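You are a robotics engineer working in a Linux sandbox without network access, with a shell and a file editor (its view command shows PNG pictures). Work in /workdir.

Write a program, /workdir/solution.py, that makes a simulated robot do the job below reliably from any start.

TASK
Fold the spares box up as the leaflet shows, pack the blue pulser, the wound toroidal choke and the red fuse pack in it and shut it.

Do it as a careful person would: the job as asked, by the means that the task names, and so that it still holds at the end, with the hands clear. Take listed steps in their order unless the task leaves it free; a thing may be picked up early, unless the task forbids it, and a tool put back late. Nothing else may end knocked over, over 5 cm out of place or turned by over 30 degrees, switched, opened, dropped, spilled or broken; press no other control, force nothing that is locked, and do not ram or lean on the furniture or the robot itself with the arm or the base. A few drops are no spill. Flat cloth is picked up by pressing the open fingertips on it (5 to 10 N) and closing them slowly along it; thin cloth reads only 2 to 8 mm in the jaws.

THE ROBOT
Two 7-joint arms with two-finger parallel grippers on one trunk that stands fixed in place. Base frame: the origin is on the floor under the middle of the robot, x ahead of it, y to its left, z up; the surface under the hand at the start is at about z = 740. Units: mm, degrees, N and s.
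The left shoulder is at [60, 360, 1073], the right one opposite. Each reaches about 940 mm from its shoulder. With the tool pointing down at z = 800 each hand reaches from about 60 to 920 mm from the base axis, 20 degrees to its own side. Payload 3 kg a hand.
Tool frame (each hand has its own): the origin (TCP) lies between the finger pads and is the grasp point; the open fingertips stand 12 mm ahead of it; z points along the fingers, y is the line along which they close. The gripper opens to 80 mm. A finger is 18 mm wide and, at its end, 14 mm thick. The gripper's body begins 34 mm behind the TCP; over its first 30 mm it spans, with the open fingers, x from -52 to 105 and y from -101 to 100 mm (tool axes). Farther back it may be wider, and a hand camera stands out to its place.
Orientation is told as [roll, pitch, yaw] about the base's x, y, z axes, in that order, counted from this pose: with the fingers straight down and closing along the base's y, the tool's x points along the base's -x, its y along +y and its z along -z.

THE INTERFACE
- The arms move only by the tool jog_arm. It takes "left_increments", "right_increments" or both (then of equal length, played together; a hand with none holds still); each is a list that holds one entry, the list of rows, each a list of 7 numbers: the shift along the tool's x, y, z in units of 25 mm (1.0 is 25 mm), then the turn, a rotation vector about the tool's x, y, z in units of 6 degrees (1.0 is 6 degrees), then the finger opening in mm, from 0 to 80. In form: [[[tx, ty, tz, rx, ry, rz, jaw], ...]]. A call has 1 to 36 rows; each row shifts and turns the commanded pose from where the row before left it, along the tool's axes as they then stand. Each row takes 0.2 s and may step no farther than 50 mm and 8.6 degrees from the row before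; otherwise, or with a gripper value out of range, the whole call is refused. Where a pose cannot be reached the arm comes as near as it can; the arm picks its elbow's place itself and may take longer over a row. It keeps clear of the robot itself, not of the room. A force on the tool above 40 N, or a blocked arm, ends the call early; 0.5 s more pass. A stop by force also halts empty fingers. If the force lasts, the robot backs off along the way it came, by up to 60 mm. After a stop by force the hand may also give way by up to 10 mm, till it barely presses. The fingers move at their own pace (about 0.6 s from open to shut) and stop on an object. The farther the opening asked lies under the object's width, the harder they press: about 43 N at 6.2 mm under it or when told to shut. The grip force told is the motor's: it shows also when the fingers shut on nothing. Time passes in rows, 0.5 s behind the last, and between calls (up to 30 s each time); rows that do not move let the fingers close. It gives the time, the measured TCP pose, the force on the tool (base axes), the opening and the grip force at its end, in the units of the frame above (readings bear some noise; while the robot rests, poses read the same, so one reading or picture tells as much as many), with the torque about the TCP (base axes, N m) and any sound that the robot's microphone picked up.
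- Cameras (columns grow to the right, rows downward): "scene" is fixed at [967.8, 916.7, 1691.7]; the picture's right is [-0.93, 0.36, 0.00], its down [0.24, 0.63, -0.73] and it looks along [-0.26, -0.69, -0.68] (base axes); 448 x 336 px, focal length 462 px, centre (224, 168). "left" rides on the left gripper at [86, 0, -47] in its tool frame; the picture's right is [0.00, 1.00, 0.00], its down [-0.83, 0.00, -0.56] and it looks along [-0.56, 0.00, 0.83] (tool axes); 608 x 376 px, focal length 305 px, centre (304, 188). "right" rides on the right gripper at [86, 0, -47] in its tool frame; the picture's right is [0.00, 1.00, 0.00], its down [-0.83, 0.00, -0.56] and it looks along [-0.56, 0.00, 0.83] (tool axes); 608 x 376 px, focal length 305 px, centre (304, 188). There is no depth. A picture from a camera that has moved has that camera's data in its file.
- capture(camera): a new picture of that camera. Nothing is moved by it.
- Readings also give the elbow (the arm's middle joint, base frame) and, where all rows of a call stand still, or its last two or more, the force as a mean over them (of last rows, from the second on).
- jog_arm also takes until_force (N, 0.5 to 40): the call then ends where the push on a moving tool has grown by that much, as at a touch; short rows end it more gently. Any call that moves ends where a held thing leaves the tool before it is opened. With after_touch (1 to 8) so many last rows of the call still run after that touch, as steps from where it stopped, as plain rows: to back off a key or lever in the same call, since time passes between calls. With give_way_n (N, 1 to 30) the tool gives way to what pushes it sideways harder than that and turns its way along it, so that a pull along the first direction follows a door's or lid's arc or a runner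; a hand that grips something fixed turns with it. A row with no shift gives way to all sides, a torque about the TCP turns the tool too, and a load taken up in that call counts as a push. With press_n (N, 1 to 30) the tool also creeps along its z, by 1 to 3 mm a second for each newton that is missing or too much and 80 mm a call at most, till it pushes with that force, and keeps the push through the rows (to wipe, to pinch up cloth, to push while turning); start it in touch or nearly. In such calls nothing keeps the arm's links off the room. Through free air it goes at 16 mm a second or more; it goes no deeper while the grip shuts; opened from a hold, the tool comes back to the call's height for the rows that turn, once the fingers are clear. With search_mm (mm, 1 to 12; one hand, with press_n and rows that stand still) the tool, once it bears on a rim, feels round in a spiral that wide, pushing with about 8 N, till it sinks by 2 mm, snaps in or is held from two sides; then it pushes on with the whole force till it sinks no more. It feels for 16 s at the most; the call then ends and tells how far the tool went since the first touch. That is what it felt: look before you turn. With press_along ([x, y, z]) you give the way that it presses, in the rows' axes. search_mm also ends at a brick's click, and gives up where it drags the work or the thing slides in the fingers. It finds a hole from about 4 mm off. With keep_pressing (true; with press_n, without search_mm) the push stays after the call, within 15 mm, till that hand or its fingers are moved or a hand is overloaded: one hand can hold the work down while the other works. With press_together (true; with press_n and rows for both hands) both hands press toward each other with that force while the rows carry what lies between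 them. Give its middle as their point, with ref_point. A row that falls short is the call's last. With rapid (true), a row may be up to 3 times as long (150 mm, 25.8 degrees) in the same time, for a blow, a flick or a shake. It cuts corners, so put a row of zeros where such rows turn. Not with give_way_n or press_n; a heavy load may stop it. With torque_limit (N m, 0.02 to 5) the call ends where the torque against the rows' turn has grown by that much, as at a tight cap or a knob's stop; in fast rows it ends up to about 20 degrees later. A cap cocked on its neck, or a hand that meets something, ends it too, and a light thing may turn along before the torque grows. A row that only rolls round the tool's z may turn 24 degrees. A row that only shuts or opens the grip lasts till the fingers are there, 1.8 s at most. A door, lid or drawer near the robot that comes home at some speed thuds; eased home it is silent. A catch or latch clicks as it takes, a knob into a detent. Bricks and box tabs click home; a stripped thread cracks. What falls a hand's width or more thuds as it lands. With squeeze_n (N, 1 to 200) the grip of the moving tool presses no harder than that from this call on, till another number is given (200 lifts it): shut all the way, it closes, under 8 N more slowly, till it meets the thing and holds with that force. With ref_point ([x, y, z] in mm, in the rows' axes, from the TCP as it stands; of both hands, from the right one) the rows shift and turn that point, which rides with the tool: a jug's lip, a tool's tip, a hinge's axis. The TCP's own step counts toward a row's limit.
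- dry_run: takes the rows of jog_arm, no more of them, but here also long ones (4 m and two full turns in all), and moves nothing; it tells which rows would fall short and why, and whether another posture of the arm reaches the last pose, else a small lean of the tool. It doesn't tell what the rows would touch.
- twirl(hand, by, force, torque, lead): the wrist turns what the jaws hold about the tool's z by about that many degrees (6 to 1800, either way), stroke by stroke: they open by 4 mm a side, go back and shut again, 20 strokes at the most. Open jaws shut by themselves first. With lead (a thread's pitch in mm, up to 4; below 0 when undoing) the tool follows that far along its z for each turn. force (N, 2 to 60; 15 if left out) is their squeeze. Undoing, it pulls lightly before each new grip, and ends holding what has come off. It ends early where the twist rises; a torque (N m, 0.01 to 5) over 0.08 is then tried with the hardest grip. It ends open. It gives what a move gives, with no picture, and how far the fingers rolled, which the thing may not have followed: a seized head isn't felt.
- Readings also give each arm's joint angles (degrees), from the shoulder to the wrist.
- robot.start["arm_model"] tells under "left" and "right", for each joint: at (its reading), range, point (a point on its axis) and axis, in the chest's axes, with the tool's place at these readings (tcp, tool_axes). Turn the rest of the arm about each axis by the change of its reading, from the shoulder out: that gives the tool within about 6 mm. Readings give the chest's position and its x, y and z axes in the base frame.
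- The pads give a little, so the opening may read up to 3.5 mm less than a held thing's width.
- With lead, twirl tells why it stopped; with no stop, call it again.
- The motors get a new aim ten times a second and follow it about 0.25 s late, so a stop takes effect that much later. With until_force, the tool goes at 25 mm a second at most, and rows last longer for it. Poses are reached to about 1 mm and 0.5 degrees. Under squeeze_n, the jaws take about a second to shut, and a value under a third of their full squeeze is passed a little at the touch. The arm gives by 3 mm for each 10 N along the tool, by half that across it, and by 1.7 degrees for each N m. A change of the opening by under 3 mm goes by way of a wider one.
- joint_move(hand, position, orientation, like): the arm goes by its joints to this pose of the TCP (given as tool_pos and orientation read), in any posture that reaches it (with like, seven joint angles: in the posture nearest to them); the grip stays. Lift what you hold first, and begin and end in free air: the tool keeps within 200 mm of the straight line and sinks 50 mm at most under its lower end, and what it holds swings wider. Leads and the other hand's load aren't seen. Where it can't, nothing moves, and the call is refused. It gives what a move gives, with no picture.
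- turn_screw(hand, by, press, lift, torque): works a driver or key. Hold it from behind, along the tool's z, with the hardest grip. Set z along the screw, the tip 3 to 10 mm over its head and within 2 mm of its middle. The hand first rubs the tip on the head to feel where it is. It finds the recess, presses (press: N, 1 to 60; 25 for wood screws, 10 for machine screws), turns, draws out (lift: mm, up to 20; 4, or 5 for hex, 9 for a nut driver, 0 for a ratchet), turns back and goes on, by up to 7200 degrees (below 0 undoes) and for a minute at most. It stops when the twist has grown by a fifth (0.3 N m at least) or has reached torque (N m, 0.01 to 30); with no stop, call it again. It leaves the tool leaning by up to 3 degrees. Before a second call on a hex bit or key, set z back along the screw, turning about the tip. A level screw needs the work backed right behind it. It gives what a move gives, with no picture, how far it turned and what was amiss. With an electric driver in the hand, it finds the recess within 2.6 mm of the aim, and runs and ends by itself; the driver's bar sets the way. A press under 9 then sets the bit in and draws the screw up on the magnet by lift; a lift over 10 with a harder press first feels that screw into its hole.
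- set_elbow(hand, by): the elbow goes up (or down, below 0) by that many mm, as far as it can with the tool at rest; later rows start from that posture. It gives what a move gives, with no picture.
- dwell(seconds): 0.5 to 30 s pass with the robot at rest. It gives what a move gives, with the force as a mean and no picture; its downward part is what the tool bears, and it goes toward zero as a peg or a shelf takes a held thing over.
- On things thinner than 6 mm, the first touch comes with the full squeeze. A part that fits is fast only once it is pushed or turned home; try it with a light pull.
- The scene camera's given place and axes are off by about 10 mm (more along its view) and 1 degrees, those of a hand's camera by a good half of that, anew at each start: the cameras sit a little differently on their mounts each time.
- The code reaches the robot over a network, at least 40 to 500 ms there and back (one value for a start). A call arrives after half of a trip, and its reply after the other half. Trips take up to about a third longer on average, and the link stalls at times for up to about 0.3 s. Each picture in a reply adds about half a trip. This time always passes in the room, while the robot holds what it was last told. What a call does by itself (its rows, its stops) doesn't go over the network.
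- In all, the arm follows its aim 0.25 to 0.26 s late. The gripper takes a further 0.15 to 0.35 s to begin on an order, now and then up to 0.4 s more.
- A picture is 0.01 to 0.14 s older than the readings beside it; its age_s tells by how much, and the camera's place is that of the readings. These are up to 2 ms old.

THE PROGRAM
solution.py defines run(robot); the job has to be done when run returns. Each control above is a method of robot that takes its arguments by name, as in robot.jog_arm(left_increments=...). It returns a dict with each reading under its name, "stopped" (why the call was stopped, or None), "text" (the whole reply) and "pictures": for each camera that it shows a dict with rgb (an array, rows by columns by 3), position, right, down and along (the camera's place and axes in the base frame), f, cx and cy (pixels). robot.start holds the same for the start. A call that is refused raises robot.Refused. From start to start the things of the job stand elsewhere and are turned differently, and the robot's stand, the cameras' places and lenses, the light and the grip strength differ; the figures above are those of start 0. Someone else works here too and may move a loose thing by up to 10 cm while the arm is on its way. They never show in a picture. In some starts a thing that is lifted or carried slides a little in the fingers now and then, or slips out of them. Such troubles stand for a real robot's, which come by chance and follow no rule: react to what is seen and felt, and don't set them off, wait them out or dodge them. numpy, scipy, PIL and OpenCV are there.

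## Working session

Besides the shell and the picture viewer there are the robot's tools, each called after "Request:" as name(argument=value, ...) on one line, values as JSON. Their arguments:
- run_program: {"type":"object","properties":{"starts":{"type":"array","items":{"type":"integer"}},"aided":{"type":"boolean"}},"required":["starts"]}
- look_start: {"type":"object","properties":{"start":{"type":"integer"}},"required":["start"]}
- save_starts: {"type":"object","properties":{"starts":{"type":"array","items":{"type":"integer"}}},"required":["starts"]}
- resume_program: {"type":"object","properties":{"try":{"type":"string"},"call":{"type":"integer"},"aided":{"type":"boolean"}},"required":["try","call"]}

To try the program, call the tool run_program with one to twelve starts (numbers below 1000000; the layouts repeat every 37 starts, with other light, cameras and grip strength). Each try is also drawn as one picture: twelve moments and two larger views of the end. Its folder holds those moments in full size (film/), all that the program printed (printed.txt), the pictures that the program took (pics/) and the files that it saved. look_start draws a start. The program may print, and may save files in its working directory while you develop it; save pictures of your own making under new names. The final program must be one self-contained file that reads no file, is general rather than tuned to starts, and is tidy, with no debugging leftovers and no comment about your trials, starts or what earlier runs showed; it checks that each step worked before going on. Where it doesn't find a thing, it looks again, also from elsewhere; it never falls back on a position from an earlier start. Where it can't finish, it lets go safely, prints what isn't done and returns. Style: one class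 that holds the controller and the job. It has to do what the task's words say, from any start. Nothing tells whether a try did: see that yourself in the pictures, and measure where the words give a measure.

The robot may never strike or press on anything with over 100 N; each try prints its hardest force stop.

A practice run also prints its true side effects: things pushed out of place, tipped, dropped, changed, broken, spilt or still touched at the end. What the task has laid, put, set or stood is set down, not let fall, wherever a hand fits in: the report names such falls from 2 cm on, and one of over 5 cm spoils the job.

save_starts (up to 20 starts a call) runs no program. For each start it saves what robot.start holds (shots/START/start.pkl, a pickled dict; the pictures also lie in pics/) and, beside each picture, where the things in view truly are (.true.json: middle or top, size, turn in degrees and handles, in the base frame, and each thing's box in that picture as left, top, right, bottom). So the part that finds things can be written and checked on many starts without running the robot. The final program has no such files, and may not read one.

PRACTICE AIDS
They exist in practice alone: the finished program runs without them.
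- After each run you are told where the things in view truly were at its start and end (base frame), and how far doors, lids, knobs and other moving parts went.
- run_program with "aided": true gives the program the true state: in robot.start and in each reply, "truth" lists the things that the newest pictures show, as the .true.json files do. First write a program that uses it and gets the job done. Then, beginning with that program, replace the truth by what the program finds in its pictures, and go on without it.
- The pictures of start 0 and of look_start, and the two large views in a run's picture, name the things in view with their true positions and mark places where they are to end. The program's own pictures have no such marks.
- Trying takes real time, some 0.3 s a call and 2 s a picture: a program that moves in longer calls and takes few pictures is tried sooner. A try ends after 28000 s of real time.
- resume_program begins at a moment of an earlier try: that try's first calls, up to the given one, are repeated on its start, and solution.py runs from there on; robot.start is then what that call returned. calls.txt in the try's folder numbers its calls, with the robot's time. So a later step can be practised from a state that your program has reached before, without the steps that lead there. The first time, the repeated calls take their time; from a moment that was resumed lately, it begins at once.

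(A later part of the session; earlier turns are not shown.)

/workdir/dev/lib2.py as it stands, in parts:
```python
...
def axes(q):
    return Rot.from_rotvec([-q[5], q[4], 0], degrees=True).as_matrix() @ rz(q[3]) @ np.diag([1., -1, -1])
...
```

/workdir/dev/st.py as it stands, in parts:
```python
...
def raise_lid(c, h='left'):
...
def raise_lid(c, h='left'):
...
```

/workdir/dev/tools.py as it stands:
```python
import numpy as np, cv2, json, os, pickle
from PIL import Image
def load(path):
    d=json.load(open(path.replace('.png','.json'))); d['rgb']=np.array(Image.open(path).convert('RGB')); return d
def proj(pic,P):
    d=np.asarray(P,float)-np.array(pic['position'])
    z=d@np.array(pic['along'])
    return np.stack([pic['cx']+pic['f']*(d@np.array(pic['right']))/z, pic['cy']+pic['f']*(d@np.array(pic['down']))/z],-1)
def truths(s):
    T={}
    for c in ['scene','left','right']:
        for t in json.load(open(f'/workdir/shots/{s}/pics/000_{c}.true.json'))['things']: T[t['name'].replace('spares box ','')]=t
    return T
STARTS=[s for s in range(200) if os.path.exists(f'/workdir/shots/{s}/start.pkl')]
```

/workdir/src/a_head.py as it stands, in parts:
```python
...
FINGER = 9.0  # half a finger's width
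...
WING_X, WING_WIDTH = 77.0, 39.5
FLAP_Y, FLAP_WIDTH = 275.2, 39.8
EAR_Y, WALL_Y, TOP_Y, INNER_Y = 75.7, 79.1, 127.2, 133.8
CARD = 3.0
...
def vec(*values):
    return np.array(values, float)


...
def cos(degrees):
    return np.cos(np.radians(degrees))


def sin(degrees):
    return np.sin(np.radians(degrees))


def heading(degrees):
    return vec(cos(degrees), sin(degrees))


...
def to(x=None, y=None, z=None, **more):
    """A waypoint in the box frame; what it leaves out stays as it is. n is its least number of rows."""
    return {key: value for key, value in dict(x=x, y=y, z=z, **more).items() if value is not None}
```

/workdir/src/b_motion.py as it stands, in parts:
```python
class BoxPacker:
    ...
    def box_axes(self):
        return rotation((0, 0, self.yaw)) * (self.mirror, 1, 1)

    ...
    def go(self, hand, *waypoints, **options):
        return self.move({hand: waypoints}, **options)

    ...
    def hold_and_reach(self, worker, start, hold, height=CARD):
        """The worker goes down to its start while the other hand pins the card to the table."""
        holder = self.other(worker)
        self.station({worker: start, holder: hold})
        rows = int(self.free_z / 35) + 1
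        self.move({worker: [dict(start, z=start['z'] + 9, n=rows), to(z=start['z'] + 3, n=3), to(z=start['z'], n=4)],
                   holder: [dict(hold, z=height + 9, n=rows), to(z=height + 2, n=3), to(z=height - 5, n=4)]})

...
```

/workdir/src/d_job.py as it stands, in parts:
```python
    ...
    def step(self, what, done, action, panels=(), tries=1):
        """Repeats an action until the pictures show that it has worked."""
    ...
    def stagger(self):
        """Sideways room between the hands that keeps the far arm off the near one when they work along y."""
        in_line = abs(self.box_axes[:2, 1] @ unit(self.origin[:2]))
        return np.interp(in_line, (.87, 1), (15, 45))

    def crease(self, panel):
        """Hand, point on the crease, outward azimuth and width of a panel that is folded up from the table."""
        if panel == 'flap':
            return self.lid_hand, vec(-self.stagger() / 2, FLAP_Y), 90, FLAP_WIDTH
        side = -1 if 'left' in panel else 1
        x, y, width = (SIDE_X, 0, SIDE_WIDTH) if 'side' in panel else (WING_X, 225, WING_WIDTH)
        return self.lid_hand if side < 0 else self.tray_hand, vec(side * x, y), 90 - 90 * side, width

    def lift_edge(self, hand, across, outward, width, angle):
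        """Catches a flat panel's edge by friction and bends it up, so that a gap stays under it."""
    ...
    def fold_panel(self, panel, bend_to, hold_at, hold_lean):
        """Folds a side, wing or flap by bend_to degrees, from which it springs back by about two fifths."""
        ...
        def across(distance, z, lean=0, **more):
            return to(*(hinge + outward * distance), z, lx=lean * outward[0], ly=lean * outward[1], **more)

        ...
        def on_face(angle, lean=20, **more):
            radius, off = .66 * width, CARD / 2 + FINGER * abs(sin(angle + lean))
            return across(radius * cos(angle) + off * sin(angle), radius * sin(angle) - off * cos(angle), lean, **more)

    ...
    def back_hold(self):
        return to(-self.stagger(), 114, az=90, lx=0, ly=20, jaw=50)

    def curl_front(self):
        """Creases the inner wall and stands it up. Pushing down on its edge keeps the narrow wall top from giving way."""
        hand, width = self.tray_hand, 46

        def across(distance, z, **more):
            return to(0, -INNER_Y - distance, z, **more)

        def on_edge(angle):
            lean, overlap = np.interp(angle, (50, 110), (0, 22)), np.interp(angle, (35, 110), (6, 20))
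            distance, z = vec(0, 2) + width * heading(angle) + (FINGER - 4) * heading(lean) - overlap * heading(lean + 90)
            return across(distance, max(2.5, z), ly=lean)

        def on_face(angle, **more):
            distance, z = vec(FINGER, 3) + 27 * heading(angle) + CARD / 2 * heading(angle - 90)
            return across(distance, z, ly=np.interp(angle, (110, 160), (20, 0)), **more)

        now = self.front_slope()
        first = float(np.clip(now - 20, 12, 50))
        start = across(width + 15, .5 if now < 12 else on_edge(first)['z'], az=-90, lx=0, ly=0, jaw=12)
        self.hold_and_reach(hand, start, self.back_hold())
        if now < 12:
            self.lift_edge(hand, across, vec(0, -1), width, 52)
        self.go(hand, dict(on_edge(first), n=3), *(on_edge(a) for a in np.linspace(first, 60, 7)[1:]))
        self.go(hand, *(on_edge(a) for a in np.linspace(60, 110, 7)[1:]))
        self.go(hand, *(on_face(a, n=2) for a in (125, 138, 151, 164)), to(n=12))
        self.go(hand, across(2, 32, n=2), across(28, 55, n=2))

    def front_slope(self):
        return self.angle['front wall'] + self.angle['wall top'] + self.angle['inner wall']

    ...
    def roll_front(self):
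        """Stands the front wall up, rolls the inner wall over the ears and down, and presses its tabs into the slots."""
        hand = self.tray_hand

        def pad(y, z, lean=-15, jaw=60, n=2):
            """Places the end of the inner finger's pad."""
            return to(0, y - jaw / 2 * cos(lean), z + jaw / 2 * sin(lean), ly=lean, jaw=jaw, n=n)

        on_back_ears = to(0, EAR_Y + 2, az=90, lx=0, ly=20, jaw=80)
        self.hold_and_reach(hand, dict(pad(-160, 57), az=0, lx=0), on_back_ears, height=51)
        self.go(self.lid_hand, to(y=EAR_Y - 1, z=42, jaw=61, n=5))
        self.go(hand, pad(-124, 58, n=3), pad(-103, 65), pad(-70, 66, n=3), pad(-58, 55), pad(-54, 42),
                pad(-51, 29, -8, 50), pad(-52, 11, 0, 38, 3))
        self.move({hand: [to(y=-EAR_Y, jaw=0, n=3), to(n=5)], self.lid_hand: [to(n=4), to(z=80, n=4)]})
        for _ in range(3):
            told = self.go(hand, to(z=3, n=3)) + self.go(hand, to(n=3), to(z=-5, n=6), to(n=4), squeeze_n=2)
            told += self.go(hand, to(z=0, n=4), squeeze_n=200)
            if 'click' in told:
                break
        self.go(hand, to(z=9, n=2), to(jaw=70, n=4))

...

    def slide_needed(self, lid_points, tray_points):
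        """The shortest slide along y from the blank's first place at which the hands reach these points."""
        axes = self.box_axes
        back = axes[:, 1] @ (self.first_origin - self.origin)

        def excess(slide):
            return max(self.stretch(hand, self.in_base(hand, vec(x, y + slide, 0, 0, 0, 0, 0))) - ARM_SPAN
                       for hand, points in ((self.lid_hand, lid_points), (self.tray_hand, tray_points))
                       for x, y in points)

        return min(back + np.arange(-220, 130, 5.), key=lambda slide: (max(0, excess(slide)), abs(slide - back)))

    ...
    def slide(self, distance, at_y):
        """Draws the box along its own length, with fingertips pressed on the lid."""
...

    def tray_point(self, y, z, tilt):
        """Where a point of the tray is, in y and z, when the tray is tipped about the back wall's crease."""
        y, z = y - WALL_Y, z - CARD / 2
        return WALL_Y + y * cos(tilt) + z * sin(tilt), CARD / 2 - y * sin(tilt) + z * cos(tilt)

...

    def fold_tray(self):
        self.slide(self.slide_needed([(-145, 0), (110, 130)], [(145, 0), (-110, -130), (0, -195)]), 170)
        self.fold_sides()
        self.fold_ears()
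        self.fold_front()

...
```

```bash
cd /workdir; dev/L | cut -c1-170
```

```text
#74 station t186 A[1. 77.9 129.1] F[0 0 -1] w80 B[-0.4 -189.4 130.3] F[0 0 0] w60 | box=[0 0]0t0 LS=78 RS=78 LF=85 RF=85 LB=85 RB=86 FW=40 WT=6 IW=45
#75 hold_and_reach t189 B[-1.1 -189.1 49.8] F[0 -1 0] w60 A[1. 79.2 52.3] F[0 0 12] w78 | LS=81 LB=82 RB=82
#76 roll_front t191 A[0.7 76.7 46.6] F[-2 2 10] w60 | LS=90 RS=89 LB=86 RB=86
#77 roll_front t195 B[-0.6 -70.2 12.] F[0 2 1] w38 | box=[0 -2]0t0 LF=90 RF=90 LB=84 RB=84 FW=88 WT=12 IW=130
#78 roll_front t198 B[-0.7 -75.4 12.1] F[1 0 0] w23 A[-0.5 74.8 79.4] F[0 1 0] w61 | box=[0 -5]0t3 RS=91 LB=78 RB=79 FW=91 WT=19 IW=138
#79 roll_front t199 B[-0.7 -74.6 9.5] F[1 -4 14] w22 | box=[0 -5]0t4 WT=21
#80 roll_front t202 B[-0.9 -72. 9.7] F[1 -3 30] w25 | box=[0 -4]0t0 WT=16
#81 roll_front t204 B[-1.1 -74.3 9.5] F[1 -5 22] w23 | box=[0 -5]0t3 WT=21 BW=-2
#82 roll_front t205 B[-1.2 -74.7 9.5] F[0 -5 17] w22 | box=[-1 -4]0t4 WT=24 IW=136
#83 roll_front t208 B[-1. -71.2 9.9] F[1 -3 30] w25 | box=[-1 -3]0t1 WT=18
#84 roll_front t210 B[-1.3 -73.6 9.5] F[2 -3 20] w23 | box=[-1 -3]0t4 WT=23
#85 roll_front t211 B[-1.3 -74.2 9.4] F[0 -3 14] w22 | box=[-1 -3]0t5 WT=25
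#86 roll_front t214 B[-1.6 -71.2 9.7] F[2 -2 30] w25 | box=[-1 -3]0t1 WT=20
#87 roll_front t216 B[-1.2 -73.8 9.5] F[0 -4 20] w22 | box=[-1 -3]0t4 WT=25
#88 roll_front t219 B[-0.3 -76.1 9.3] F[0 0 1] w71 | box=[1 -9]0t0 LS=85 RS=86 LF=86 RF=86 FW=63 WT=13 IW=100 BW=0
#89 rise t220 A[0. 74.5 129.7] F[0 0 0] w61 B[-0.6 -75.8 129.7] F[-1 0 0] w71 | box=[0 -5]0t0 FW=52 IW=78
Traceback (most recent call last):
 File "solution.py", line 599, in run
 s.fold_front(); s.fold_lid()
 ~~~~~~~~~~~~^^
 File "solution.py", line 416, in fold_front
 self.step('locking the inner wall', lambda: self.front_slope() > 255, self.roll_front, panels)
 ~~~~~~~~~^^^^^^^^^^^^^^^^^^^^^^^^^^^^^^^^^^^^^^^^^^^^^^^^^^^^^^^^^^^^^^^^^^^^^^^^^^^^^^^^^^^^^
 File "solution.py", line 260, in step
 raise RuntimeError(what)
RuntimeError: locking the inner wall
```

```bash
cd /workdir; python3 - <<'P'
s=open('src/d_job.py').read()
s=s.replace("""            distance, z = vec(FINGER, 3) + 27 * heading(angle) + CARD / 2 * heading(angle - 90)
            return across(distance, z, ly=np.interp(angle, (110, 160), (20, 0)), **more)
""","""            crease = vec(TOP_Y - INNER_Y, CARD / 2) + (INNER_Y - TOP_Y) * heading(angle - 110)
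            corner = crease + np.interp(angle, (120, 190), (27, 37)) * heading(angle) + CARD / 2 * heading(angle - 90)
            lean = np.interp(angle, (110, 190), (20, -12))
            return across(*(corner + FINGER * heading(lean)), ly=lean, **more)
""").replace("""        self.go(hand, *(on_face(a, n=2) for a in (125, 138, 151, 164)), to(n=12))
        self.go(hand, across(2, 32, n=2), across(28, 55, n=2))
""","""        self.go(hand, *(on_face(a, n=2) for a in (125, 138, 151)))
        self.go(hand, *(on_face(a, n=2) for a in (164, 177, 188)), to(n=12))
        self.go(hand, on_face(160), on_face(130), across(28, 55, n=2))
""")
open('src/d_job.py','w').write(s)
P
dev/L 052 | grep -B1 -m1 bear_on.*-186 | cut -c1-50; dev/L 052 | grep fold_ear | tail -1 | cut -c1-50
```

```text
#49 fold_ear t131 A[39.3 111.7 24.] F[0 0 1] w32 |
```

```bash
cd /workdir; dev/mk 's.fold_front(); s.fold_lid()' Aided 052 52
```

```text
(no output)
```

Request:
resume_program(try="052_start6", call=52, aided=true)

```text
start 6: the program ran to its end; ended at 251 s after 53 calls; force stops 0; side effects: none; picture: runs/056_start6/film.png
truly, at the start (base frame, mm): spares box middle [543.0, 48.0, 741.0], turned -58.0 degrees; blue pulser middle [872.0, 63.0, 750.0], turned 59.0 degrees; spares box inside top [545.0, 49.0, 743.0], turned -58.0 degrees; wound toroidal choke middle [612.0, -147.0, 750.0], turned -180.0 degrees; red fuse pack middle [770.0, -56.0, 750.0], turned -134.0 degrees; spares box right front ear middle [509.0, -97.0, 741.0], turned to -0.0 degrees (shut 90.0, open 0.0); spares box left side middle [488.0, 138.0, 741.0], turned to 0.0 degrees (shut 90.0, open 0.0); spares box left back ear middle [575.0, 192.0, 741.0], turned to 0.0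 degrees (shut 90.0, open 0.0); spares box right side middle [599.0, -42.0, 741.0], turned to 0.0 degrees (shut 90.0, open 0.0); spares box wall top middle [432.0, -21.0, 741.0], turned to -0.0 degrees (shut 90.0, open 0.0); spares box inner wall middle [409.0, -35.0, 741.0], turned to 0.0 degrees (shut 90.0, open 0.0); spares box front wall middle [455.0, -6.0, 741.0], turned to -0.0 degrees (shut 90.0, open 0.0); spares box left front ear middle [399.0, 83.0, 741.0], turned to -0.0 degrees (shut 90.0, open 0.0); spares box left lid wing middle [667.0, 236.0, 741.0], turned to 0.0 degrees (shut 90.0, open 0.0); spares box back wall middle [631.0, 102.0, 741.0], turned to -0.0 degrees (shut 90.0, open 0.0); spares box right back ear middle [686.0, 12.0, 741.0], turned to 0.0 degrees (shut 90.0, open 0.0)
truly, at the end (base frame, mm): spares box middle [553.0, 45.0, 741.0], turned -58.0 degrees; blue pulser middle [872.0, 63.0, 750.0], turned 59.0 degrees; spares box inside top [554.0, 46.0, 743.0], turned -58.0 degrees; wound toroidal choke middle [612.0, -147.0, 750.0], turned -180.0 degrees; red fuse pack middle [770.0, -56.0, 750.0], turned -134.0 degrees; spares box lid flap middle [777.0, 186.0, 851.0], turned to 0.1 degrees (shut 90.0, open 0.0); spares box lid middle [709.0, 143.0, 803.0], turned to 0.0 degrees (shut 90.0, open 0.0); spares box wall top middle [488.0, 5.0, 790.0], turned to 75.8 degrees (shut 90.0, open 0.0); spares box left lid wing middle [660.0, 226.0, 805.0], turned to 0.2 degrees (shut 90.0, open 0.0); spares box inner wall middle [491.0, 7.0, 767.0], turned to 103.1 degrees (shut 90.0, open 0.0); spares box front wall middle [485.0, 3.0, 766.0], turned to 89.6 degrees (shut 90.0, open 0.0); spares box right lid wing middle [762.0, 64.0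, 805.0], turned to 0.1 degrees (shut 90.0, open 0.0); spares box right front ear middle [516.0, -40.0, 766.0], turned to 89.6 degrees (shut 90.0, open 0.0); spares box left front ear middle [460.0, 50.0, 766.0], turned to 89.6 degrees (shut 90.0, open 0.0); spares box right side middle [596.0, -24.0, 766.0], turned to 88.6 degrees (shut 90.0, open 0.0); spares box left side middle [509.0, 115.0, 766.0], turned to 88.6 degrees (shut 90.0, open 0.0)
truly, parts that move: spares box right front ear turns from 90 (shut) to 0 (open) degrees: -0 at the start, -58.9 to 90.2 on the way, 89.6 at the end; spares box left side turns from 90 (shut) to 0 (open) degrees: 0 at the start, 0 to 152.1 on the way, 88.6 at the end; spares box left back ear turns from 90 (shut) to 0 (open) degrees: 0 at the start, -49.1 to 85.5 on the way, 79.9 at the end; spares box right side turns from 90 (shut) to 0 (open) degrees: 0 at the start, 0 to 155 on the way, 88.6 at the end; spares box wall top turns from 90 (shut) to 0 (open) degrees: -0 at the start, -0 to 83.7 on the way, 75.8 at the end; spares box inner wall turns from 90 (shut) to 0 (open) degrees: 0 at the start, 0 to 154.3 on the way, 103.1 at the end; spares box front wall turns from 90 (shut) to 0 (open) degrees: -0 at the start, -0.1 to 90.7 on the way, 89.6 at the end; spares box left front ear turns from 90 (shut) to 0 (open) degrees: -0 at the start, -49.2 to 90.2 on the way, 89.6 at the end
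```

```bash
cd /workdir; dev/L | cut -c1-170
```

```text
#53 station t135 A[-19.2 113.8 130.4] F[0 0 0] w50 B[0.8 -193.9 130.8] F[-1 0 0] w12 | box=[0 0]0t0 LS=78 RS=78 LF=85 RF=85 LB=85 RB=86
#54 hold_and_reach t138 B[-0.2 -194.8 1.4] F[0 0 0] w12 A[-18.2 114.3 5.7] F[-4 -4 18] w50 | box=[1 1]0t0
#55 skim_table t139 B[-0.1 -194.7 0.1] F[1 0 0] w12 | 
#56 bear_on t141 B[-0.1 -186.2 0.4] F[1 -10 3] w12 | box=[1 3]0t0
#57 bear_on t143 B[0. -185.9 0.4] F[0 -9 3] w12 | 
#58 bear_on t145 B[-0.2 -185.1 0.3] F[1 -11 4] w12 | 
#59 lift_edge t148 B[0.6 -166.1 37.6] F[2 -7 3] w12 | box=[1 6]0t0 WT=23 IW=28
#60 lift_edge t150 B[-0.1 -197.5 2.6] F[1 0 0] w12 | box=[1 0]0t0 WT=7 IW=10
#61 curl_front t152 B[0.2 -165.1 33.1] F[-1 -8 6] w12 | WT=22 IW=40
#62 curl_front t154 B[0.1 -132.5 29.3] F[0 -4 2] w12 | WT=19 IW=97
#63 curl_front t156 B[-0.5 -116.1 24.2] F[0 -3 2] w12 | IW=128
#64 curl_front t160 B[0.2 -102.4 7.7] F[1 -7 12] w12 | WT=26 IW=154
#65 curl_front t162 B[-0.6 -162.4 54.4] F[1 0 -1] w12 | WT=11 IW=88
#70 hold_and_reach t174 B[-0.8 -135.8 22.1] F[-1 0 0] w60 A[-19.2 114.7 6.] F[-4 -4 18] w50 | box=[1 1]0t0
#71 raise_front t183 B[0.3 -116.1 109.3] F[0 0 0] w70 | box=[2 5]0t0 FW=40 IW=43
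#76 hold_and_reach t190 B[-1. -189.8 49.7] F[0 0 0] w60 A[1.2 79.7 52.2] F[-2 1 11] w78 | LS=80 LB=82 RB=82
#77 roll_front t192 A[0.3 77.1 46.8] F[-1 2 10] w60 | LS=90 RS=88 LB=86 RB=85
#78 roll_front t196 B[-0.5 -71.2 11.5] F[0 3 1] w39 | box=[1 -3]0t0 RS=91 LF=90 RF=90 LB=83 RB=83 FW=88 WT=18 IW=125
#79 roll_front t198 B[-0.4 -75.9 11.4] F[-1 0 -1] w16 A[0.3 74.7 79.5] F[0 0 0] w62 | box=[0 -4]0t0 LB=80 RB=80 FW=91 WT=37 IW=131
#80 roll_front t200 B[-1. -75.9 9.2] F[-1 -6 14] w9 | box=[0 0]0t0 WT=54 IW=124
#81 roll_front t203 B[-1.3 -74.3 6.8] F[3 -8 27] w12 | LS=88 RS=88 WT=69 IW=107
#82 roll_front t205 B[-1.3 -74.5 6.7] F[0 -1 14] w9 | box=[0 1]0t0 WT=73
#83 roll_front t206 B[-1.3 -74.5 6.7] F[-2 2 8] w9 | 
#84 roll_front t210 B[-1.3 -73.8 5.1] F[0 -5 24] w10 | WT=83 IW=98 // heard: click, click
#85 roll_front t211 B[-1.4 -73.5 5.1] F[-1 0 12] w9 | box=[-1 3]0t1
#86 roll_front t214 B[-0.9 -76.5 8.4] F[0 0 0] w69 | box=[-1 -1]0t0
#91 slide t225 A[-0.6 160.2 12.] F[0 -1 0] w80 | box=[0 -6]0t0
#96 hold_and_reach t235 B[9.5 -102.5 26.2] F[0 -1 -1] w60 A[-9.4 236.3 5.3] F[-3 -3 13] w70 | box=[1 0]0t0
#97 bear_on t237 B[9.6 -87.9 26.5] F[0 -2 0] w60 | box=[2 1]0t1
#98 bear_on t239 B[9.2 -86.9 26.] F[1 -5 1] w60 | box=[1 2]0t1
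#99 fold_back_wall t241 B[9.2 -58.7 95.6] F[2 -11 5] w60 | box=[1 3]0t26 LID=4
#100 fold_back_wall t243 B[9. 15.9 150.2] F[1 -3 5] w59 | box=[1 4]0t60 WT=76 IW=103 LID=0
#101 fold_back_wall t246 B[8.7 85.2 163.2] F[1 -1 6] w60 | box=[1 5]0t85 // right hand out of reach, approached as far as the arm can: row 7 (row 7: the arm would meet th
#102 fold_back_wall t248 B[10.3 -37.6 148.8] F[0 0 -1] w60 | box=[1 3]0t29 BW=29
Traceback (most recent call last):
 File "solution.py", line 602, in run
 s.fold_front(); s.fold_lid()
 ~~~~~~~~~~^^
 File "solution.py", line 493, in fold_lid
 self.step('folding the back wall', lambda: self.angle['back wall'] > 33, self.fold_back_wall, ['back wall'])
 ~~~~~~~~~^^^^^^^^^^^^^^^^^^^^^^^^^^^^^^^^^^^^^^^^^^^^^^^^^^^^^^^^^^^^^^^^^^^^^^^^^^^^^^^^^^^^^^^^^^^^^^^^^^^
 File "solution.py", line 260, in step
 raise RuntimeError(what)
RuntimeError: folding the back wall
```

```bash
cd /workdir; cat dev/need.py; cat dev/lay2.py; cat dev/top.py
```

```text
import sys; sys.path.insert(0,'/workdir/dev')
from tools import *
def R(a): a=np.radians(a); return np.array([[np.cos(a),-np.sin(a)],[np.sin(a),np.cos(a)]])
SH={'left':np.array([60,360.]),'right':np.array([60,-360.])}
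for s in [s for s in STARTS if s<37 or s==44]:
    T=truths(s); b=T['spares box']; C=np.array(b['centre'][:2]); M=R(b['yaw'])
    n=np.array([-C[1],C[0]])/np.linalg.norm(C)
    A='left' if M[:,1]@n>0 else 'right'; B='right' if A=='left' else 'left'
    m=-1 if (M[:,0]@n>0)==(A=='left') else 1; M=M*[m,1]
    def need(pa,pb):
        best=None
        for d in sorted(range(-300,300,5),key=abs):
            w=max([np.linalg.norm(C+M@(np.array(p)+[0,d])-SH[h]) for h,ps in((A,pa),(B,pb)) for p in ps])
            if w<785: return d
    t=need([(-143,10),(-30,10),(-90,115),(-45,118)],[(143,-10),(30,-10),(90,-115),(20,-194),(0,-76)])
    l=need([(-130,215),(-33,215),(-25,329)],[(33,205),(130,205),(25,170)])
    ps=[(M.T@(np.array(T[k]['centre'][:2])-C)).round().astype(int).tolist() for k in('blue pulser','wound toroidal choke','red fuse pack')]
    print(s,C,b['yaw'],A[0],m,'eff',round(np.degrees(np.arctan2(abs(M[:,0]@n),abs(M[:,1]@n)))),'tray',t,'lid',l,ps)
import sys; sys.path.insert(0,'/workdir/dev')
from tools import *
from PIL import ImageDraw
half=[(0,-183),(78,-183),(83,-135),(130,-135),(130,131),(80,131),(116,178),(116,255),(77,275),(60,315),(0,315)]
out=np.array(half+[(-x,y) for x,y in half[::-1]])
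S=0.24; W,Hh=int(1200*S),int(850*S)
im=Image.new('RGB',(W*6,Hh*7),'white'); d=ImageDraw.Draw(im)
ss=[s for s in STARTS if s<37 or s==44]
for i,s in enumerate(ss):
    T=truths(s); ox,oy=W*(i%6),Hh*(i//6)
    def px(P): return [(ox+(600-p[1])*S, oy+(1050-p[0])*S) for p in P]
    def put(t,pts):
        a=np.radians(t['yaw']); R=np.array([[np.cos(a),-np.sin(a)],[np.sin(a),np.cos(a)]]); return px(pts@R.T+t['centre'][:2])
    d.rectangle((ox,oy,ox+W,oy+Hh),outline='gray'); d.line(px([(300,600),(300,-600)]),fill='gray')
    d.polygon(put(T['spares box'],out),fill='tan'); sq=np.array([(-.5,-.5),(.5,-.5),(.5,.5),(-.5,.5)])
    d.polygon(put(T['spares box'],sq*160),outline='black')
    for n,c in (('blue pulser','blue'),('wound toroidal choke','green'),('red fuse pack','red'),('leaflet','gray')):
        if n in T: d.polygon(put(T[n],sq*T[n]['size'][:2]),fill=c)
    for sy in (360,-360): d.line(px([(60+800*np.cos(a),sy+800*np.sin(a)) for a in np.linspace(-1,1,40) if abs(sy+800*np.sin(a))<600]),fill='magenta')
    d.text((ox+3,oy+3),f"{s} {T['spares box']['yaw']:.0f}",fill='black')
im.save('/workdir/pics/a.png')
import sys; sys.path.insert(0,'/workdir/dev')
from tools import *
ss=list(map(int,sys.argv[1].split(','))); S=3.0
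X,Y=np.meshgrid(np.arange(1100,50,-S),np.arange(650,-600,-S),indexing='ij')
G=np.stack([X,Y,X*0+740],-1); out=[]
for s in ss:
    p=load(f'/workdir/shots/{s}/pics/000_scene.png'); uv=proj(p,G).astype(np.float32)
    im=cv2.remap(p['rgb'],uv[...,0],uv[...,1],cv2.INTER_CUBIC)
    for sy in (360,-360): cv2.circle(im,(int((650-sy)/S),int(1040/S)),int(800/S),(255,0,255),1)
    cv2.putText(im,str(s),(5,20),0,.7,(255,255,0),2); out.append(im)
while len(out)%4: out.append(out[0]*0)
Image.fromarray(np.vstack([np.hstack(out[i:i+4]) for i in range(0,len(out),4)])).save('/workdir/pics/a.png')
```

```bash
cd /workdir; sed -i 's/(-130,215),(-33,215)/(-130,200),(-33,200)/; s/(33,205),(130,205)/(33,200),(130,200)/; s/w<785/w<797/' dev/need.py; python3 dev/need.py | tr -d ' .' | sed 's/eff/ e/; s/tray/ t/; s/lid/ l/' ; python3 dev/top.py 0,9,11,18,24,29,36,27
```

```text
0[61892]-380l1 e46 t0 l-160[[175,157],[214,-291],[180,-108]]
1[55331]-910r-1 e86 t0 l-115[[-210,223],[-273,-101],[-230,93]]
2[456159]-430l1 e62 t0 l-60[[204,431],[223,-87],[202,1]]
3[57282]-590l1 e67 t0 l-75[[158,268],[179,129],[198,-188]]
4[505-14]-900l1 e88 t0 l-60[[181,51],[181,147],[213,-140]]
5[5114]-660l1 e66 t0 l0[[241,258],[200,129],[204,-160]]
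6[54348]-580l1 e63 t0 l-35[[162,287],[202,-45],[208,137]]
8[54830]-430l1 e46 t0 l-55[[181,353],[229,66],[207,-74]]
9[58385]-360l1 e44 t0 l-130[[205,289],[183,-33],[160,-226]]
10[46526]-860l1 e89 t0 l0[[194,325],[315,342],[196,104]]
11[59361]-190l1 e25 t0 l-150[[223,219],[107,-230],[213,33]]
12[55599]-550l1 e65 t0 l-75[[175,199],[270,-132],[202,-33]]
13[48921]-770l1 e79 t0 l0[[302,323],[231,32],[121,-197]]
14[489-16]-710l1 e69 t0 l0[[268,296],[184,111],[178,-75]]
15[566-26]-1100r-1 e73 t0 l-45[[-132,327],[-185,121],[-236,-15]]
16[505-58]-690l1 e62 t0 l0[[392,259],[178,140],[212,-20]]
17[50360]-240l1 e31 t0 l-55[[298,387],[234,88],[205,-209]]
18[608199]-480l1 e66 t0 l-190[[203,9],[196,-114],[373,-134]]
19[517-79]-1020r-1 e87 t0 l-5[[-119,424],[-165,269],[-225,-145]]
20[504-36]-1120r-1 e72 t0 l0[[-18,349],[-146,148],[-198,10]]
21[51312]-720l1 e73 t0 l0[[246,111],[191,0],[202,-92]]
22[4175]-650l1 e66 t0 l0[[407,270],[216,71],[127,-195]]
23[5250]-700l1 e70 t0 l-5[[221,-2],[176,267],[230,-96]]
24[611152]-620l1 e76 t0 l-150[[190,108],[352,-22],[252,14]]
25[541-37]-800l1 e76 t0 l-80[[202,196],[179,109],[192,-316]]
26[50029]-800l1 e83 t0 l-5[[326,226],[202,25],[198,-157]]
27[66541]840l-1 e80 t95 l0[[160,-193],[249,36],[237,160]]
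28[5387]-750l1 e76 t0 l-35[[192,274],[39,-239],[112,-256]]
29[60580]-150l1 e23 t0 l-185[[243,13],[191,-68],[-82,-242]]
30[50639]-770l1 e81 t0 l0[[14,361],[180,127],[264,0]]
31[417-20]-660l1 e63 t0 l0[[258,335],[199,120],[181,-32]]
32[5473]-160l1 e16 t0 l-65[[172,-88],[206,178],[81,-248]]
33[4042]-670l1 e67 t0 l0[[313,335],[220,132],[224,32]]
34[57849]-320l1 e37 t0 l-110[[174,5],[207,93],[102,-239]]
35[564-86]680l-1 e77 t0 l0[[54,-277],[196,115],[187,0]]
36[588109]-450l1 e56 t0 l-130[[264,143],[228,-25],[185,-141]]
44[47316]-1020r-1 e76 t0 l0[[-76,439],[-194,171],[-262,-41]]
```

View /workdir/pics/a.png

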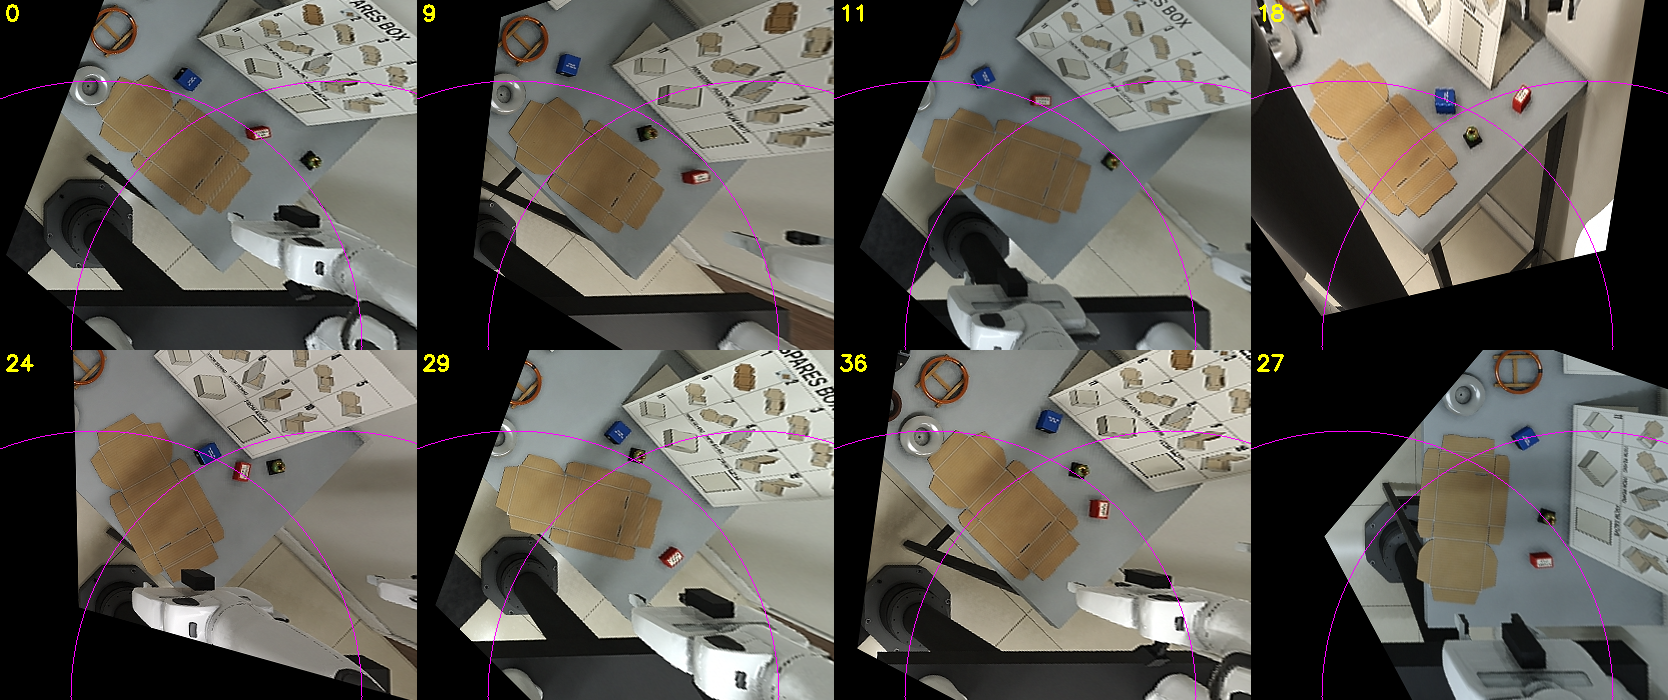

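```bash
cd /workdir; python3 - <<'P'
s=open('src/d_job.py').read()
a=s.index("        def on_edge(angle)"); b=s.index("    def front_slope")
s=s[:a]+'''        def point(angle, radius):
            top = np.clip(angle - 25, 10, 62)
            return vec(TOP_Y - INNER_Y, CARD / 2) + (INNER_Y - TOP_Y) * heading(top) + radius * heading(angle)

        def on_edge(angle):
            lean, overlap = np.interp(angle, (70, 105), (0, 27)), np.interp(angle, (40, 85, 118), (9, 6, 22))
            distance, z = point(angle, width) + (FINGER - 4) * heading(lean) - overlap * heading(lean + 90)
            return across(distance, max(2.5, z), ly=lean)

        def on_face(angle, **more):
            lean = np.interp(angle, (118, 180), (27, -5))
            corner = point(angle, np.interp(angle, (120, 180), (24, 21))) + CARD / 2 * heading(angle - 90)
            return across(*(corner + FINGER * heading(lean)), ly=lean, **more)

        now = self.front_slope()
        first = float(np.clip(now - 20, 12, 50))
        start = across(width + 15, .5 if now < 12 else on_edge(first)['z'], az=-90, lx=0, ly=0, jaw=12)
        self.hold_and_reach(hand, start, self.back_hold())
        if now < 12:
            self.lift_edge(hand, across, vec(0, -1), width, 52)
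        self.go(hand, dict(on_edge(first), n=3), *(on_edge(a) for a in np.linspace(first, 85, 9)[1:]))
        self.go(hand, *(on_edge(a) for a in np.linspace(85, 118, 6)[1:]))
        self.go(hand, *(on_face(a, n=2) for a in (133, 148, 163, 178)), to(n=12))
        self.go(hand, on_face(150), on_face(125), across(28, 55, n=2))

'''+s[b:]
a=s.index("    def tray_point"); b=s.index("    def fold_tray")
s=s[:a]+'''    def raise_lid(self):
        """Folds the back wall by swinging the lid up with a finger on its flap."""
        hand, x, lean = self.lid_hand, self.stagger() / 2, 15
        flap = self.angle['flap']

        def at(angle, bend, **more):
            corner = (vec(WALL_Y, CARD / 2) + (FLAP_Y - WALL_Y) * heading(angle) + 28 * heading(angle + bend)
                      + CARD / 2 * heading(angle + bend - 90))
            return to(-x, *(corner + FINGER * heading(-lean)), **more)

        self.hold_and_reach(hand, at(0, flap - 25, az=90, lx=0, ly=lean, jaw=40),
                            to(x, -20, az=-90, lx=0, ly=0, jaw=60), height=7)
        self.free_z = 210.0
        self.go(hand, at(0, flap + 32, n=3), *(at(a, flap + 32) for a in range(3, 41, 5)))
        self.go(hand, *(at(a, flap + 32) for a in range(43, 89, 5)), to(n=15))
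        self.go(hand, *(at(a, flap + 28) for a in range(82, 39, -7)), at(38, flap - 30, n=3))

    def fold_lid(self):
        self.slide(self.slide_needed([(-132, 200), (-25, 330)], [(132, 200)]), 170)
        for wing in ('left wing', 'right wing'):
            self.step('folding a wing', lambda: self.angle[wing] > 87, lambda: self.fold_panel(wing, 178, 110, 18), [wing])
        self.step('folding the flap', lambda: self.angle['flap'] > 48, lambda: self.fold_panel('flap', 112, 108, 8), ['flap'])
        self.slide(min(self.slide_needed([(-25, 360)], []), max(0, self.slid() - 100)), 170)
        self.step('folding the back wall', lambda: self.angle['back wall'] > 20, self.raise_lid, ['back wall', 'lid'])

'''+s[b:]
s=s.replace("""        axes = self.box_axes
        back = axes[:, 1] @ (self.first_origin - self.origin)
""","""        back = self.slid()
""").replace("    def slide_needed(","""    def slid(self):
        return self.box_axes[:, 1] @ (self.first_origin - self.origin)

    def slide_needed(""").replace("(WING_X, 225,","(WING_X, 200,")
open('src/d_job.py','w').write(s)
P
dev/mk 's.fold_front(); s.fold_lid()' Aided 052 52
```

```text
(no output)
```

Request:
resume_program(try="052_start6", call=52, aided=true)

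```text
start 6: the program ran to its end; ended at 156 s after 12 calls; force stops 1, the hardest at 40 N; side effects: none; picture: runs/057_start6/film.png
truly, at the start (base frame, mm): spares box middle [543.0, 48.0, 741.0], turned -58.0 degrees; blue pulser middle [872.0, 63.0, 750.0], turned 59.0 degrees; spares box inside top [545.0, 49.0, 743.0], turned -58.0 degrees; wound toroidal choke middle [612.0, -147.0, 750.0], turned -180.0 degrees; red fuse pack middle [770.0, -56.0, 750.0], turned -134.0 degrees; spares box right front ear middle [509.0, -97.0, 741.0], turned to -0.0 degrees (shut 90.0, open 0.0); spares box left side middle [488.0, 138.0, 741.0], turned to 0.0 degrees (shut 90.0, open 0.0); spares box left back ear middle [575.0, 192.0, 741.0], turned to 0.0 degrees (shut 90.0, open 0.0); spares box right side middle [599.0, -42.0, 741.0], turned to 0.0 degrees (shut 90.0, open 0.0); spares box wall top middle [432.0, -21.0, 741.0], turned to -0.0 degrees (shut 90.0, open 0.0); spares box inner wall middle [409.0, -35.0, 741.0], turned to 0.0 degrees (shut 90.0, open 0.0); spares box front wall middle [455.0, -6.0, 741.0], turned to -0.0 degrees (shut 90.0, open 0.0); spares box left front ear middle [399.0, 83.0, 741.0], turned to -0.0 degrees (shut 90.0, open 0.0); spares box left lid wing middle [667.0, 236.0, 741.0], turned to 0.0 degrees (shut 90.0, open 0.0); spares box back wall middle [631.0, 102.0, 741.0], turned to -0.0 degrees (shut 90.0, open 0.0); spares box right back ear middle [686.0, 12.0, 741.0], turned to 0.0 degrees (shut 90.0, open 0.0)
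truly, at the end (base frame, mm): spares box middle [571.0, 69.0, 742.0], turned -58.0 degrees; blue pulser middle [872.0, 63.0, 750.0], turned 59.0 degrees; spares box inside top [572.0, 70.0, 743.0], turned -58.0 degrees; wound toroidal choke middle [612.0, -147.0, 750.0], turned -180.0 degrees; red fuse pack middle [770.0, -56.0, 750.0], turned -134.0 degrees; spares box inner wall middle [447.0, -8.0, 765.0], turned to 10.9 degrees (shut 90.0, open 0.0); spares box left back ear middle [605.0, 162.0, 771.0], turned to 85.1 degrees (shut 90.0, open 0.0); spares box right back ear middle [669.0, 59.0, 771.0], turned to 85.3 degrees (shut 90.0, open 0.0); spares box wall top middle [461.0, 1.0, 744.0], turned to 42.2 degrees (shut 90.0, open 0.0); spares box right front ear middle [535.0, -21.0, 771.0], turned to 84.6 degrees (shut 90.0, open 0.0); spares box back wall middle [659.0, 124.0, 742.0], turned to -0.1 degrees (shut 90.0, open 0.0); spares box front wall middle [483.0, 15.0, 742.0], turned to 0.0 degrees (shut 90.0, open 0.0); spares box left front ear middle [474.0, 77.0, 771.0], turned to 84.9 degrees (shut 90.0, open 0.0); spares box left side middle [525.0, 143.0, 765.0], turned to 77.4 degrees (shut 90.0, open 0.0); spares box right side middle [617.0, -4.0, 765.0], turned to 78.1 degrees (shut 90.0, open 0.0); spares box lid middle [742.0, 176.0, 741.0], turned to 0.1 degrees (shut 90.0, open 0.0)
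truly, parts that move: spares box right front ear turns from 90 (shut) to 0 (open) degrees: -0 at the start, -0 to 85 on the way, 84.6 at the end; spares box left side turns from 90 (shut) to 0 (open) degrees: 0 at the start, 0 to 78.1 on the way, 77.4 at the end; spares box left back ear turns from 90 (shut) to 0 (open) degrees: 0 at the start, 0 to 85.1 on the way, 85.1 at the end; spares box right side turns from 90 (shut) to 0 (open) degrees: 0 at the start, 0 to 78.1 on the way, 78.1 at the end; spares box wall top turns from 90 (shut) to 0 (open) degrees: -0 at the start, -0 to 86.5 on the way, 42.2 at the end; spares box inner wall turns from 90 (shut) to 0 (open) degrees: 0 at the start, 0 to 26.4 on the way, 10.9 at the end; spares box front wall turns from 90 (shut) to 0 (open) degrees: -0 at the start, -0.1 to 4.6 on the way, 0 at the end; spares box left front ear turns from 90 (shut) to 0 (open) degrees: -0 at the start, -0 to 85.3 on the way, 84.9 at the end
```

```bash
cd /workdir; dev/L | cut -c1-170 | grep -v -E 'bear_on|skim'
```

```text
#53 station t135 A[-18.6 112.9 130.7] F[0 0 0] w50 B[0.9 -194.3 131.5] F[0 0 0] w12 | box=[0 0]0t0 LS=78 RS=78 LF=85 RF=85 LB=85 RB=86
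#54 hold_and_reach t138 B[0.3 -194.9 0.9] F[0 0 0] w12 A[-18.6 114.6 5.8] F[-5 -4 17] w49 | 
#58 lift_edge t146 B[0.9 -167.2 38.4] F[1 -7 5] w12 | box=[1 5]0t0 WT=24 IW=25
#59 lift_edge t148 B[-0.1 -197. 2.5] F[0 1 0] w12 | box=[1 1]0t0 WT=7 IW=8
#60 curl_front t151 B[0.6 -141.9 49.2] F[2 -3 2] w12 | FW=5 WT=58 IW=26
#61 curl_front t153 B[0.1 -126.5 40.1] F[0 0 7] w12 | FW=0 WT=86 // right hand out of reach, approached as far as the arm can: row 5 (row 5: the arm would meet the other 
lifting the inner wall: a hand could not reach its place
#62 rise t155 A[-19.2 109.1 129.1] F[0 0 1] w50 B[0.4 -128.5 126.5] F[-1 0 0] w12 | box=[-7 28]0t0 WT=42 IW=11
Traceback (most recent call last):
 File "solution.py", line 580, in run
 s.fold_front(); s.fold_lid()
 ~~~~~~~~~~~~^^
 File "solution.py", line 419, in fold_front
 self.step('lifting the inner wall', lambda: self.front_slope() > 55, self.curl_front, panels)
 ~~~~~~~~~^^^^^^^^^^^^^^^^^^^^^^^^^^^^^^^^^^^^^^^^^^^^^^^^^^^^^^^^^^^^^^^^^^^^^^^^^^^^^^^^^^^^
 File "solution.py", line 260, in step
 raise RuntimeError(what)
RuntimeError: lifting the inner wall
```

```bash
cd /workdir; python3 - <<'P'
s=open('src/d_job.py').read()
a=s.index("        def point(angle, radius)"); b=s.index("    def front_slope")
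s=s[:a]+'''        def on_edge(angle):
            overlap = np.interp(angle, (25, 90), (5, 18))
            return across(FINGER - 4 + width * cos(angle), max(2.5, 2 + width * sin(angle) - overlap))

        def on_face(angle):
            return across(*(vec(FINGER, 3) + 27 * heading(angle) + CARD / 2 * heading(angle - 90)), n=2)

        now = self.front_slope()
        first = float(np.clip(now - 20, 12, 50))
        start = across(width + 15, .5 if now < 12 else on_edge(first)['z'], az=-90, lx=0, ly=0, jaw=12)
        self.hold_and_reach(hand, start, self.back_hold())
        if now < 12:
            self.lift_edge(hand, across, vec(0, -1), width, 52)
        self.go(hand, dict(on_edge(first), n=3), *(on_edge(a) for a in np.linspace(first, 90, 10)[1:]),
                *(on_face(a) for a in (115, 132, 149)), to(n=8), across(2, 32, n=2), across(28, 55, n=2))

'''+s[b:]
a=s.index("                pad(-51, 29, -8, 50)"); b=s.index("        self.go(hand, to(z=9, n=2), to(jaw=70")
s=s[:a]+'''                pad(-51, 29, jaw=50), pad(-53, 18, -17, 36, 3))
        told = self.go(hand, to(y=-73, z=13, jaw=0, n=3), to(n=2))
        told += self.go(hand, to(y=-EAR_Y, z=11, ly=-8, n=4))
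        told += self.go(hand, to(y=-EAR_Y, z=10, ly=0, n=4))
        self.go(self.lid_hand, to(z=80, n=3))
        for _ in range(3):
            told += self.go(hand, to(z=3, n=3)) + self.go(hand, to(n=3), to(z=-5, n=6), to(n=4), squeeze_n=2)
            told += self.go(hand, to(z=0, n=4), squeeze_n=200)
            if 'click' in told:
                break
'''+s[b:]
open('src/d_job.py','w').write(s)
P
dev/mk 's.fold_front(); s.fold_lid()' Aided 052 52
```

```text
(no output)
```

Request:
resume_program(try="052_start6", call=52, aided=true)

```text
start 6: the program ran to its end; ended at 293 s after 71 calls; force stops 2, the hardest at 40 N; side effects: none; picture: runs/058_start6/film.png
truly, at the start (base frame, mm): spares box middle [543.0, 48.0, 741.0], turned -58.0 degrees; blue pulser middle [872.0, 63.0, 750.0], turned 59.0 degrees; spares box inside top [545.0, 49.0, 743.0], turned -58.0 degrees; wound toroidal choke middle [612.0, -147.0, 750.0], turned -180.0 degrees; red fuse pack middle [770.0, -56.0, 750.0], turned -134.0 degrees; spares box right front ear middle [509.0, -97.0, 741.0], turned to -0.0 degrees (shut 90.0, open 0.0); spares box left side middle [488.0, 138.0, 741.0], turned to 0.0 degrees (shut 90.0, open 0.0); spares box left back ear middle [575.0, 192.0, 741.0], turned to 0.0 degrees (shut 90.0, open 0.0); spares box right side middle [599.0, -42.0, 741.0], turned to 0.0 degrees (shut 90.0, open 0.0); spares box wall top middle [432.0, -21.0, 741.0], turned to -0.0 degrees (shut 90.0, open 0.0); spares box inner wall middle [409.0, -35.0, 741.0], turned to 0.0 degrees (shut 90.0, open 0.0); spares box front wall middle [455.0, -6.0, 741.0], turned to -0.0 degrees (shut 90.0, open 0.0); spares box left front ear middle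 [399.0, 83.0, 741.0], turned to -0.0 degrees (shut 90.0, open 0.0); spares box left lid wing middle [667.0, 236.0, 741.0], turned to 0.0 degrees (shut 90.0, open 0.0); spares box back wall middle [631.0, 102.0, 741.0], turned to -0.0 degrees (shut 90.0, open 0.0); spares box right back ear middle [686.0, 12.0, 741.0], turned to 0.0 degrees (shut 90.0, open 0.0)
truly, at the end (base frame, mm): spares box middle [530.0, 11.0, 742.0], turned -65.0 degrees; blue pulser middle [872.0, 63.0, 750.0], turned 59.0 degrees; spares box inside top [531.0, 11.0, 743.0], turned -65.0 degrees; wound toroidal choke middle [612.0, -147.0, 750.0], turned -180.0 degrees; red fuse pack middle [770.0, -56.0, 750.0], turned -134.0 degrees; spares box lid middle [712.0, 95.0, 741.0], turned to 0.0 degrees (shut 90.0, open 0.0); spares box left lid wing middle [675.0, 183.0, 742.0], turned to 0.0 degrees (shut 90.0, open 0.0); spares box lid flap middle [797.0, 134.0, 742.0], turned to 0.4 degrees (shut 90.0, open 0.0); spares box back wall middle [623.0, 54.0, 742.0], turned to -0.0 degrees (shut 90.0, open 0.0); spares box right lid wing middle [755.0, 10.0, 742.0], turned to 0.3 degrees (shut 90.0, open 0.0); spares box left back ear middle [577.0, 93.0, 766.0], turned to 84.6 degrees (shut 90.0, open 0.0); spares box right back ear middle [623.0, -7.0, 766.0], turned to 85.3 degrees (shut 90.0, open 0.0); spares box left side middle [495.0, 85.0, 766.0], turned to 88.8 degrees (shut 90.0, open 0.0); spares box right side middle [564.0, -64.0, 766.0], turned to 88.9 degrees (shut 90.0, open 0.0); small toroid middle [832.0, 401.0, 757.0], turned -135.0 degrees; spares box inner wall middle [464.0, -20.0, 767.0], turned to 99.0 degrees (shut 90.0, open 0.0)
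truly, parts that move: spares box right front ear turns from 90 (shut) to 0 (open) degrees: -0 at the start, -0 to 90.1 on the way, 89.6 at the end; spares box left side turns from 90 (shut) to 0 (open) degrees: 0 at the start, 0 to 90.5 on the way, 88.8 at the end; spares box left back ear turns from 90 (shut) to 0 (open) degrees: 0 at the start, 0 to 85.7 on the way, 84.6 at the end; spares box right side turns from 90 (shut) to 0 (open) degrees: 0 at the start, 0 to 90.6 on the way, 88.9 at the end; spares box wall top turns from 90 (shut) to 0 (open) degrees: -0 at the start, -0 to 81.9 on the way, 80 at the end; spares box inner wall turns from 90 (shut) to 0 (open) degrees: 0 at the start, 0 to 131.1 on the way, 99 at the end; spares box front wall turns from 90 (shut) to 0 (open) degrees: -0 at the start, -0 to 90.6 on the way, 89.5 at the end; spares box left front ear turns from 90 (shut) to 0 (open) degrees: -0 at the start, -0 to 90.1 on the way, 89.6 at the end
```

```bash
cd /workdir; dev/L | cut -c1-170 | grep -v -E 'bear_on|skim'
```

```text
#53 station t135 A[-19.2 113.9 130.5] F[0 0 0] w50 B[0.8 -193.9 131.] F[0 0 0] w12 | box=[0 0]0t0 LS=78 RS=78 LF=85 RF=85 LB=85 RB=86
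#54 hold_and_reach t138 B[0.3 -194.9 1.3] F[0 0 0] w12 A[-18. 113.9 5.8] F[-5 -4 17] w50 | box=[1 1]0t0
#59 lift_edge t147 B[0.5 -165.4 38.] F[1 -8 5] w12 | box=[1 6]0t0 WT=24 IW=28
#60 lift_edge t150 B[-0.1 -196.8 3.2] F[0 0 0] w12 | box=[1 0]0t0 WT=8 IW=10
#61 curl_front t157 B[-1.7 -162.5 55.4] F[0 1 0] w12 | IW=67
#66 hold_and_reach t168 B[-0.7 -134.1 23.2] F[1 0 -1] w60 A[-18.8 113.7 6.] F[-4 -5 17] w50 | 
#67 raise_front t176 B[-0.7 -115. 111.] F[0 -1 0] w70 | box=[0 4]0t0 FW=41 IW=40
#72 hold_and_reach t184 B[0.2 -189.3 49.9] F[0 0 0] w60 A[1.1 79. 52.3] F[0 0 12] w78 | LS=81 LB=82 RB=82
#73 roll_front t185 A[0.7 76.7 46.6] F[-1 1 9] w60 | LS=89 RS=89 LB=86 RB=86
#74 roll_front t190 B[0.3 -69.3 14.1] F[0 2 2] w36 | box=[0 -5]0t0 LF=89 RF=89 LB=80 RB=80 FW=87 WT=18 IW=123
#75 roll_front t192 B[0.1 -74.9 11.1] F[1 -3 0] w18 | box=[0 -4]0t0 LB=82 RB=82 FW=91 WT=34 IW=131
#76 roll_front t193 B[-0.1 -76.4 10.4] F[1 -2 0] w13 | box=[0 -2]0t0 WT=48 IW=126
#77 roll_front t195 B[-0.8 -77.5 9.6] F[0 -4 0] w9 | box=[-1 -2]0t0 RS=91 LB=85 RB=84 WT=58 IW=121
#78 roll_front t196 A[-0.4 74.2 80.6] F[0 0 -1] w61 | box=[0 0]0t0 RB=86
#79 roll_front t197 B[-0.1 -75.9 9.5] F[-1 -6 15] w9 | 
#80 roll_front t201 B[-0.4 -74.3 6.8] F[1 -7 23] w11 | RS=89 WT=69 IW=109
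#81 roll_front t202 B[-0.8 -74. 6.9] F[1 -1 13] w9 | box=[-1 2]0t0
#82 roll_front t204 B[-0.8 -74.3 6.9] F[-1 0 10] w9 | box=[0 1]0t0
#83 roll_front t208 B[-0.8 -74. 5.3] F[2 -4 22] w11 | WT=81 IW=99 // heard: click, click
#84 roll_front t209 B[-0.9 -74.1 5.3] F[-2 2 10] w9 | box=[-1 2]0t1
#85 roll_front t212 B[0. -75.8 8.4] F[-1 0 0] w70 | box=[-1 -1]0t0
#90 slide t224 A[0.4 116. 12.7] F[0 -1 0] w80 | box=[2 -35]0t0
#95 hold_and_reach t234 A[-131.5 200.2 3.] F[0 1 0] w20 B[33.4 197.7 8.] F[-1 0 0] w60 | // right hand out of reach, approached as far as the arm can: row 7 (row 7: the a
#101 lift_edge t246 A[-103.6 200.5 25.4] F[0 0 0] w20 | box=[6 -2]-3t0
#102 lift_edge t248 A[-134.1 200.7 3.7] F[0 0 0] w20 | box=[-5 -2]-3t0
#109 lift_edge t262 A[-103.7 200. 25.4] F[0 -1 0] w20 | box=[-1 -4]-5t0
#110 lift_edge t264 A[-133.9 199.4 2.5] F[0 0 0] w20 | box=[-12 -4]-5t0
#117 lift_edge t277 A[-103.2 200.4 24.5] F[1 0 0] w20 | box=[-7 -6]-7t0
#118 lift_edge t279 A[-133.3 200.1 2.7] F[0 0 1] w20 | box=[-18 -6]-7t0
#119 fold_panel t288 A[-52.2 201.7 10.5] F[-9 -2 10] w20 | box=[-16 -6]-7t0
#120 fold_panel t291 A[-130.8 199.9 39.1] F[0 1 -1] w20 | box=[-16 -5]-7t0
Traceback (most recent call last):
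 File "solution.py", line 574, in run
 s.fold_front(); s.fold_lid()
 ~~~~~~~~~~^^
 File "solution.py", line 470, in fold_lid
 self.step('folding a wing', lambda: self.angle[wing] > 87, lambda: self.fold_panel(wing, 178, 110, 18), [wing])
 ~~~~~~~~~^^^^^^^^^^^^^^^^^^^^^^^^^^^^^^^^^^^^^^^^^^^^^^^^^^^^^^^^^^^^^^^^^^^^^^^^^^^^^^^^^^^^^^^^^^^^^^^^^^^^^^
 File "solution.py", line 260, in step
 raise RuntimeError(what)
RuntimeError: folding a wing
```

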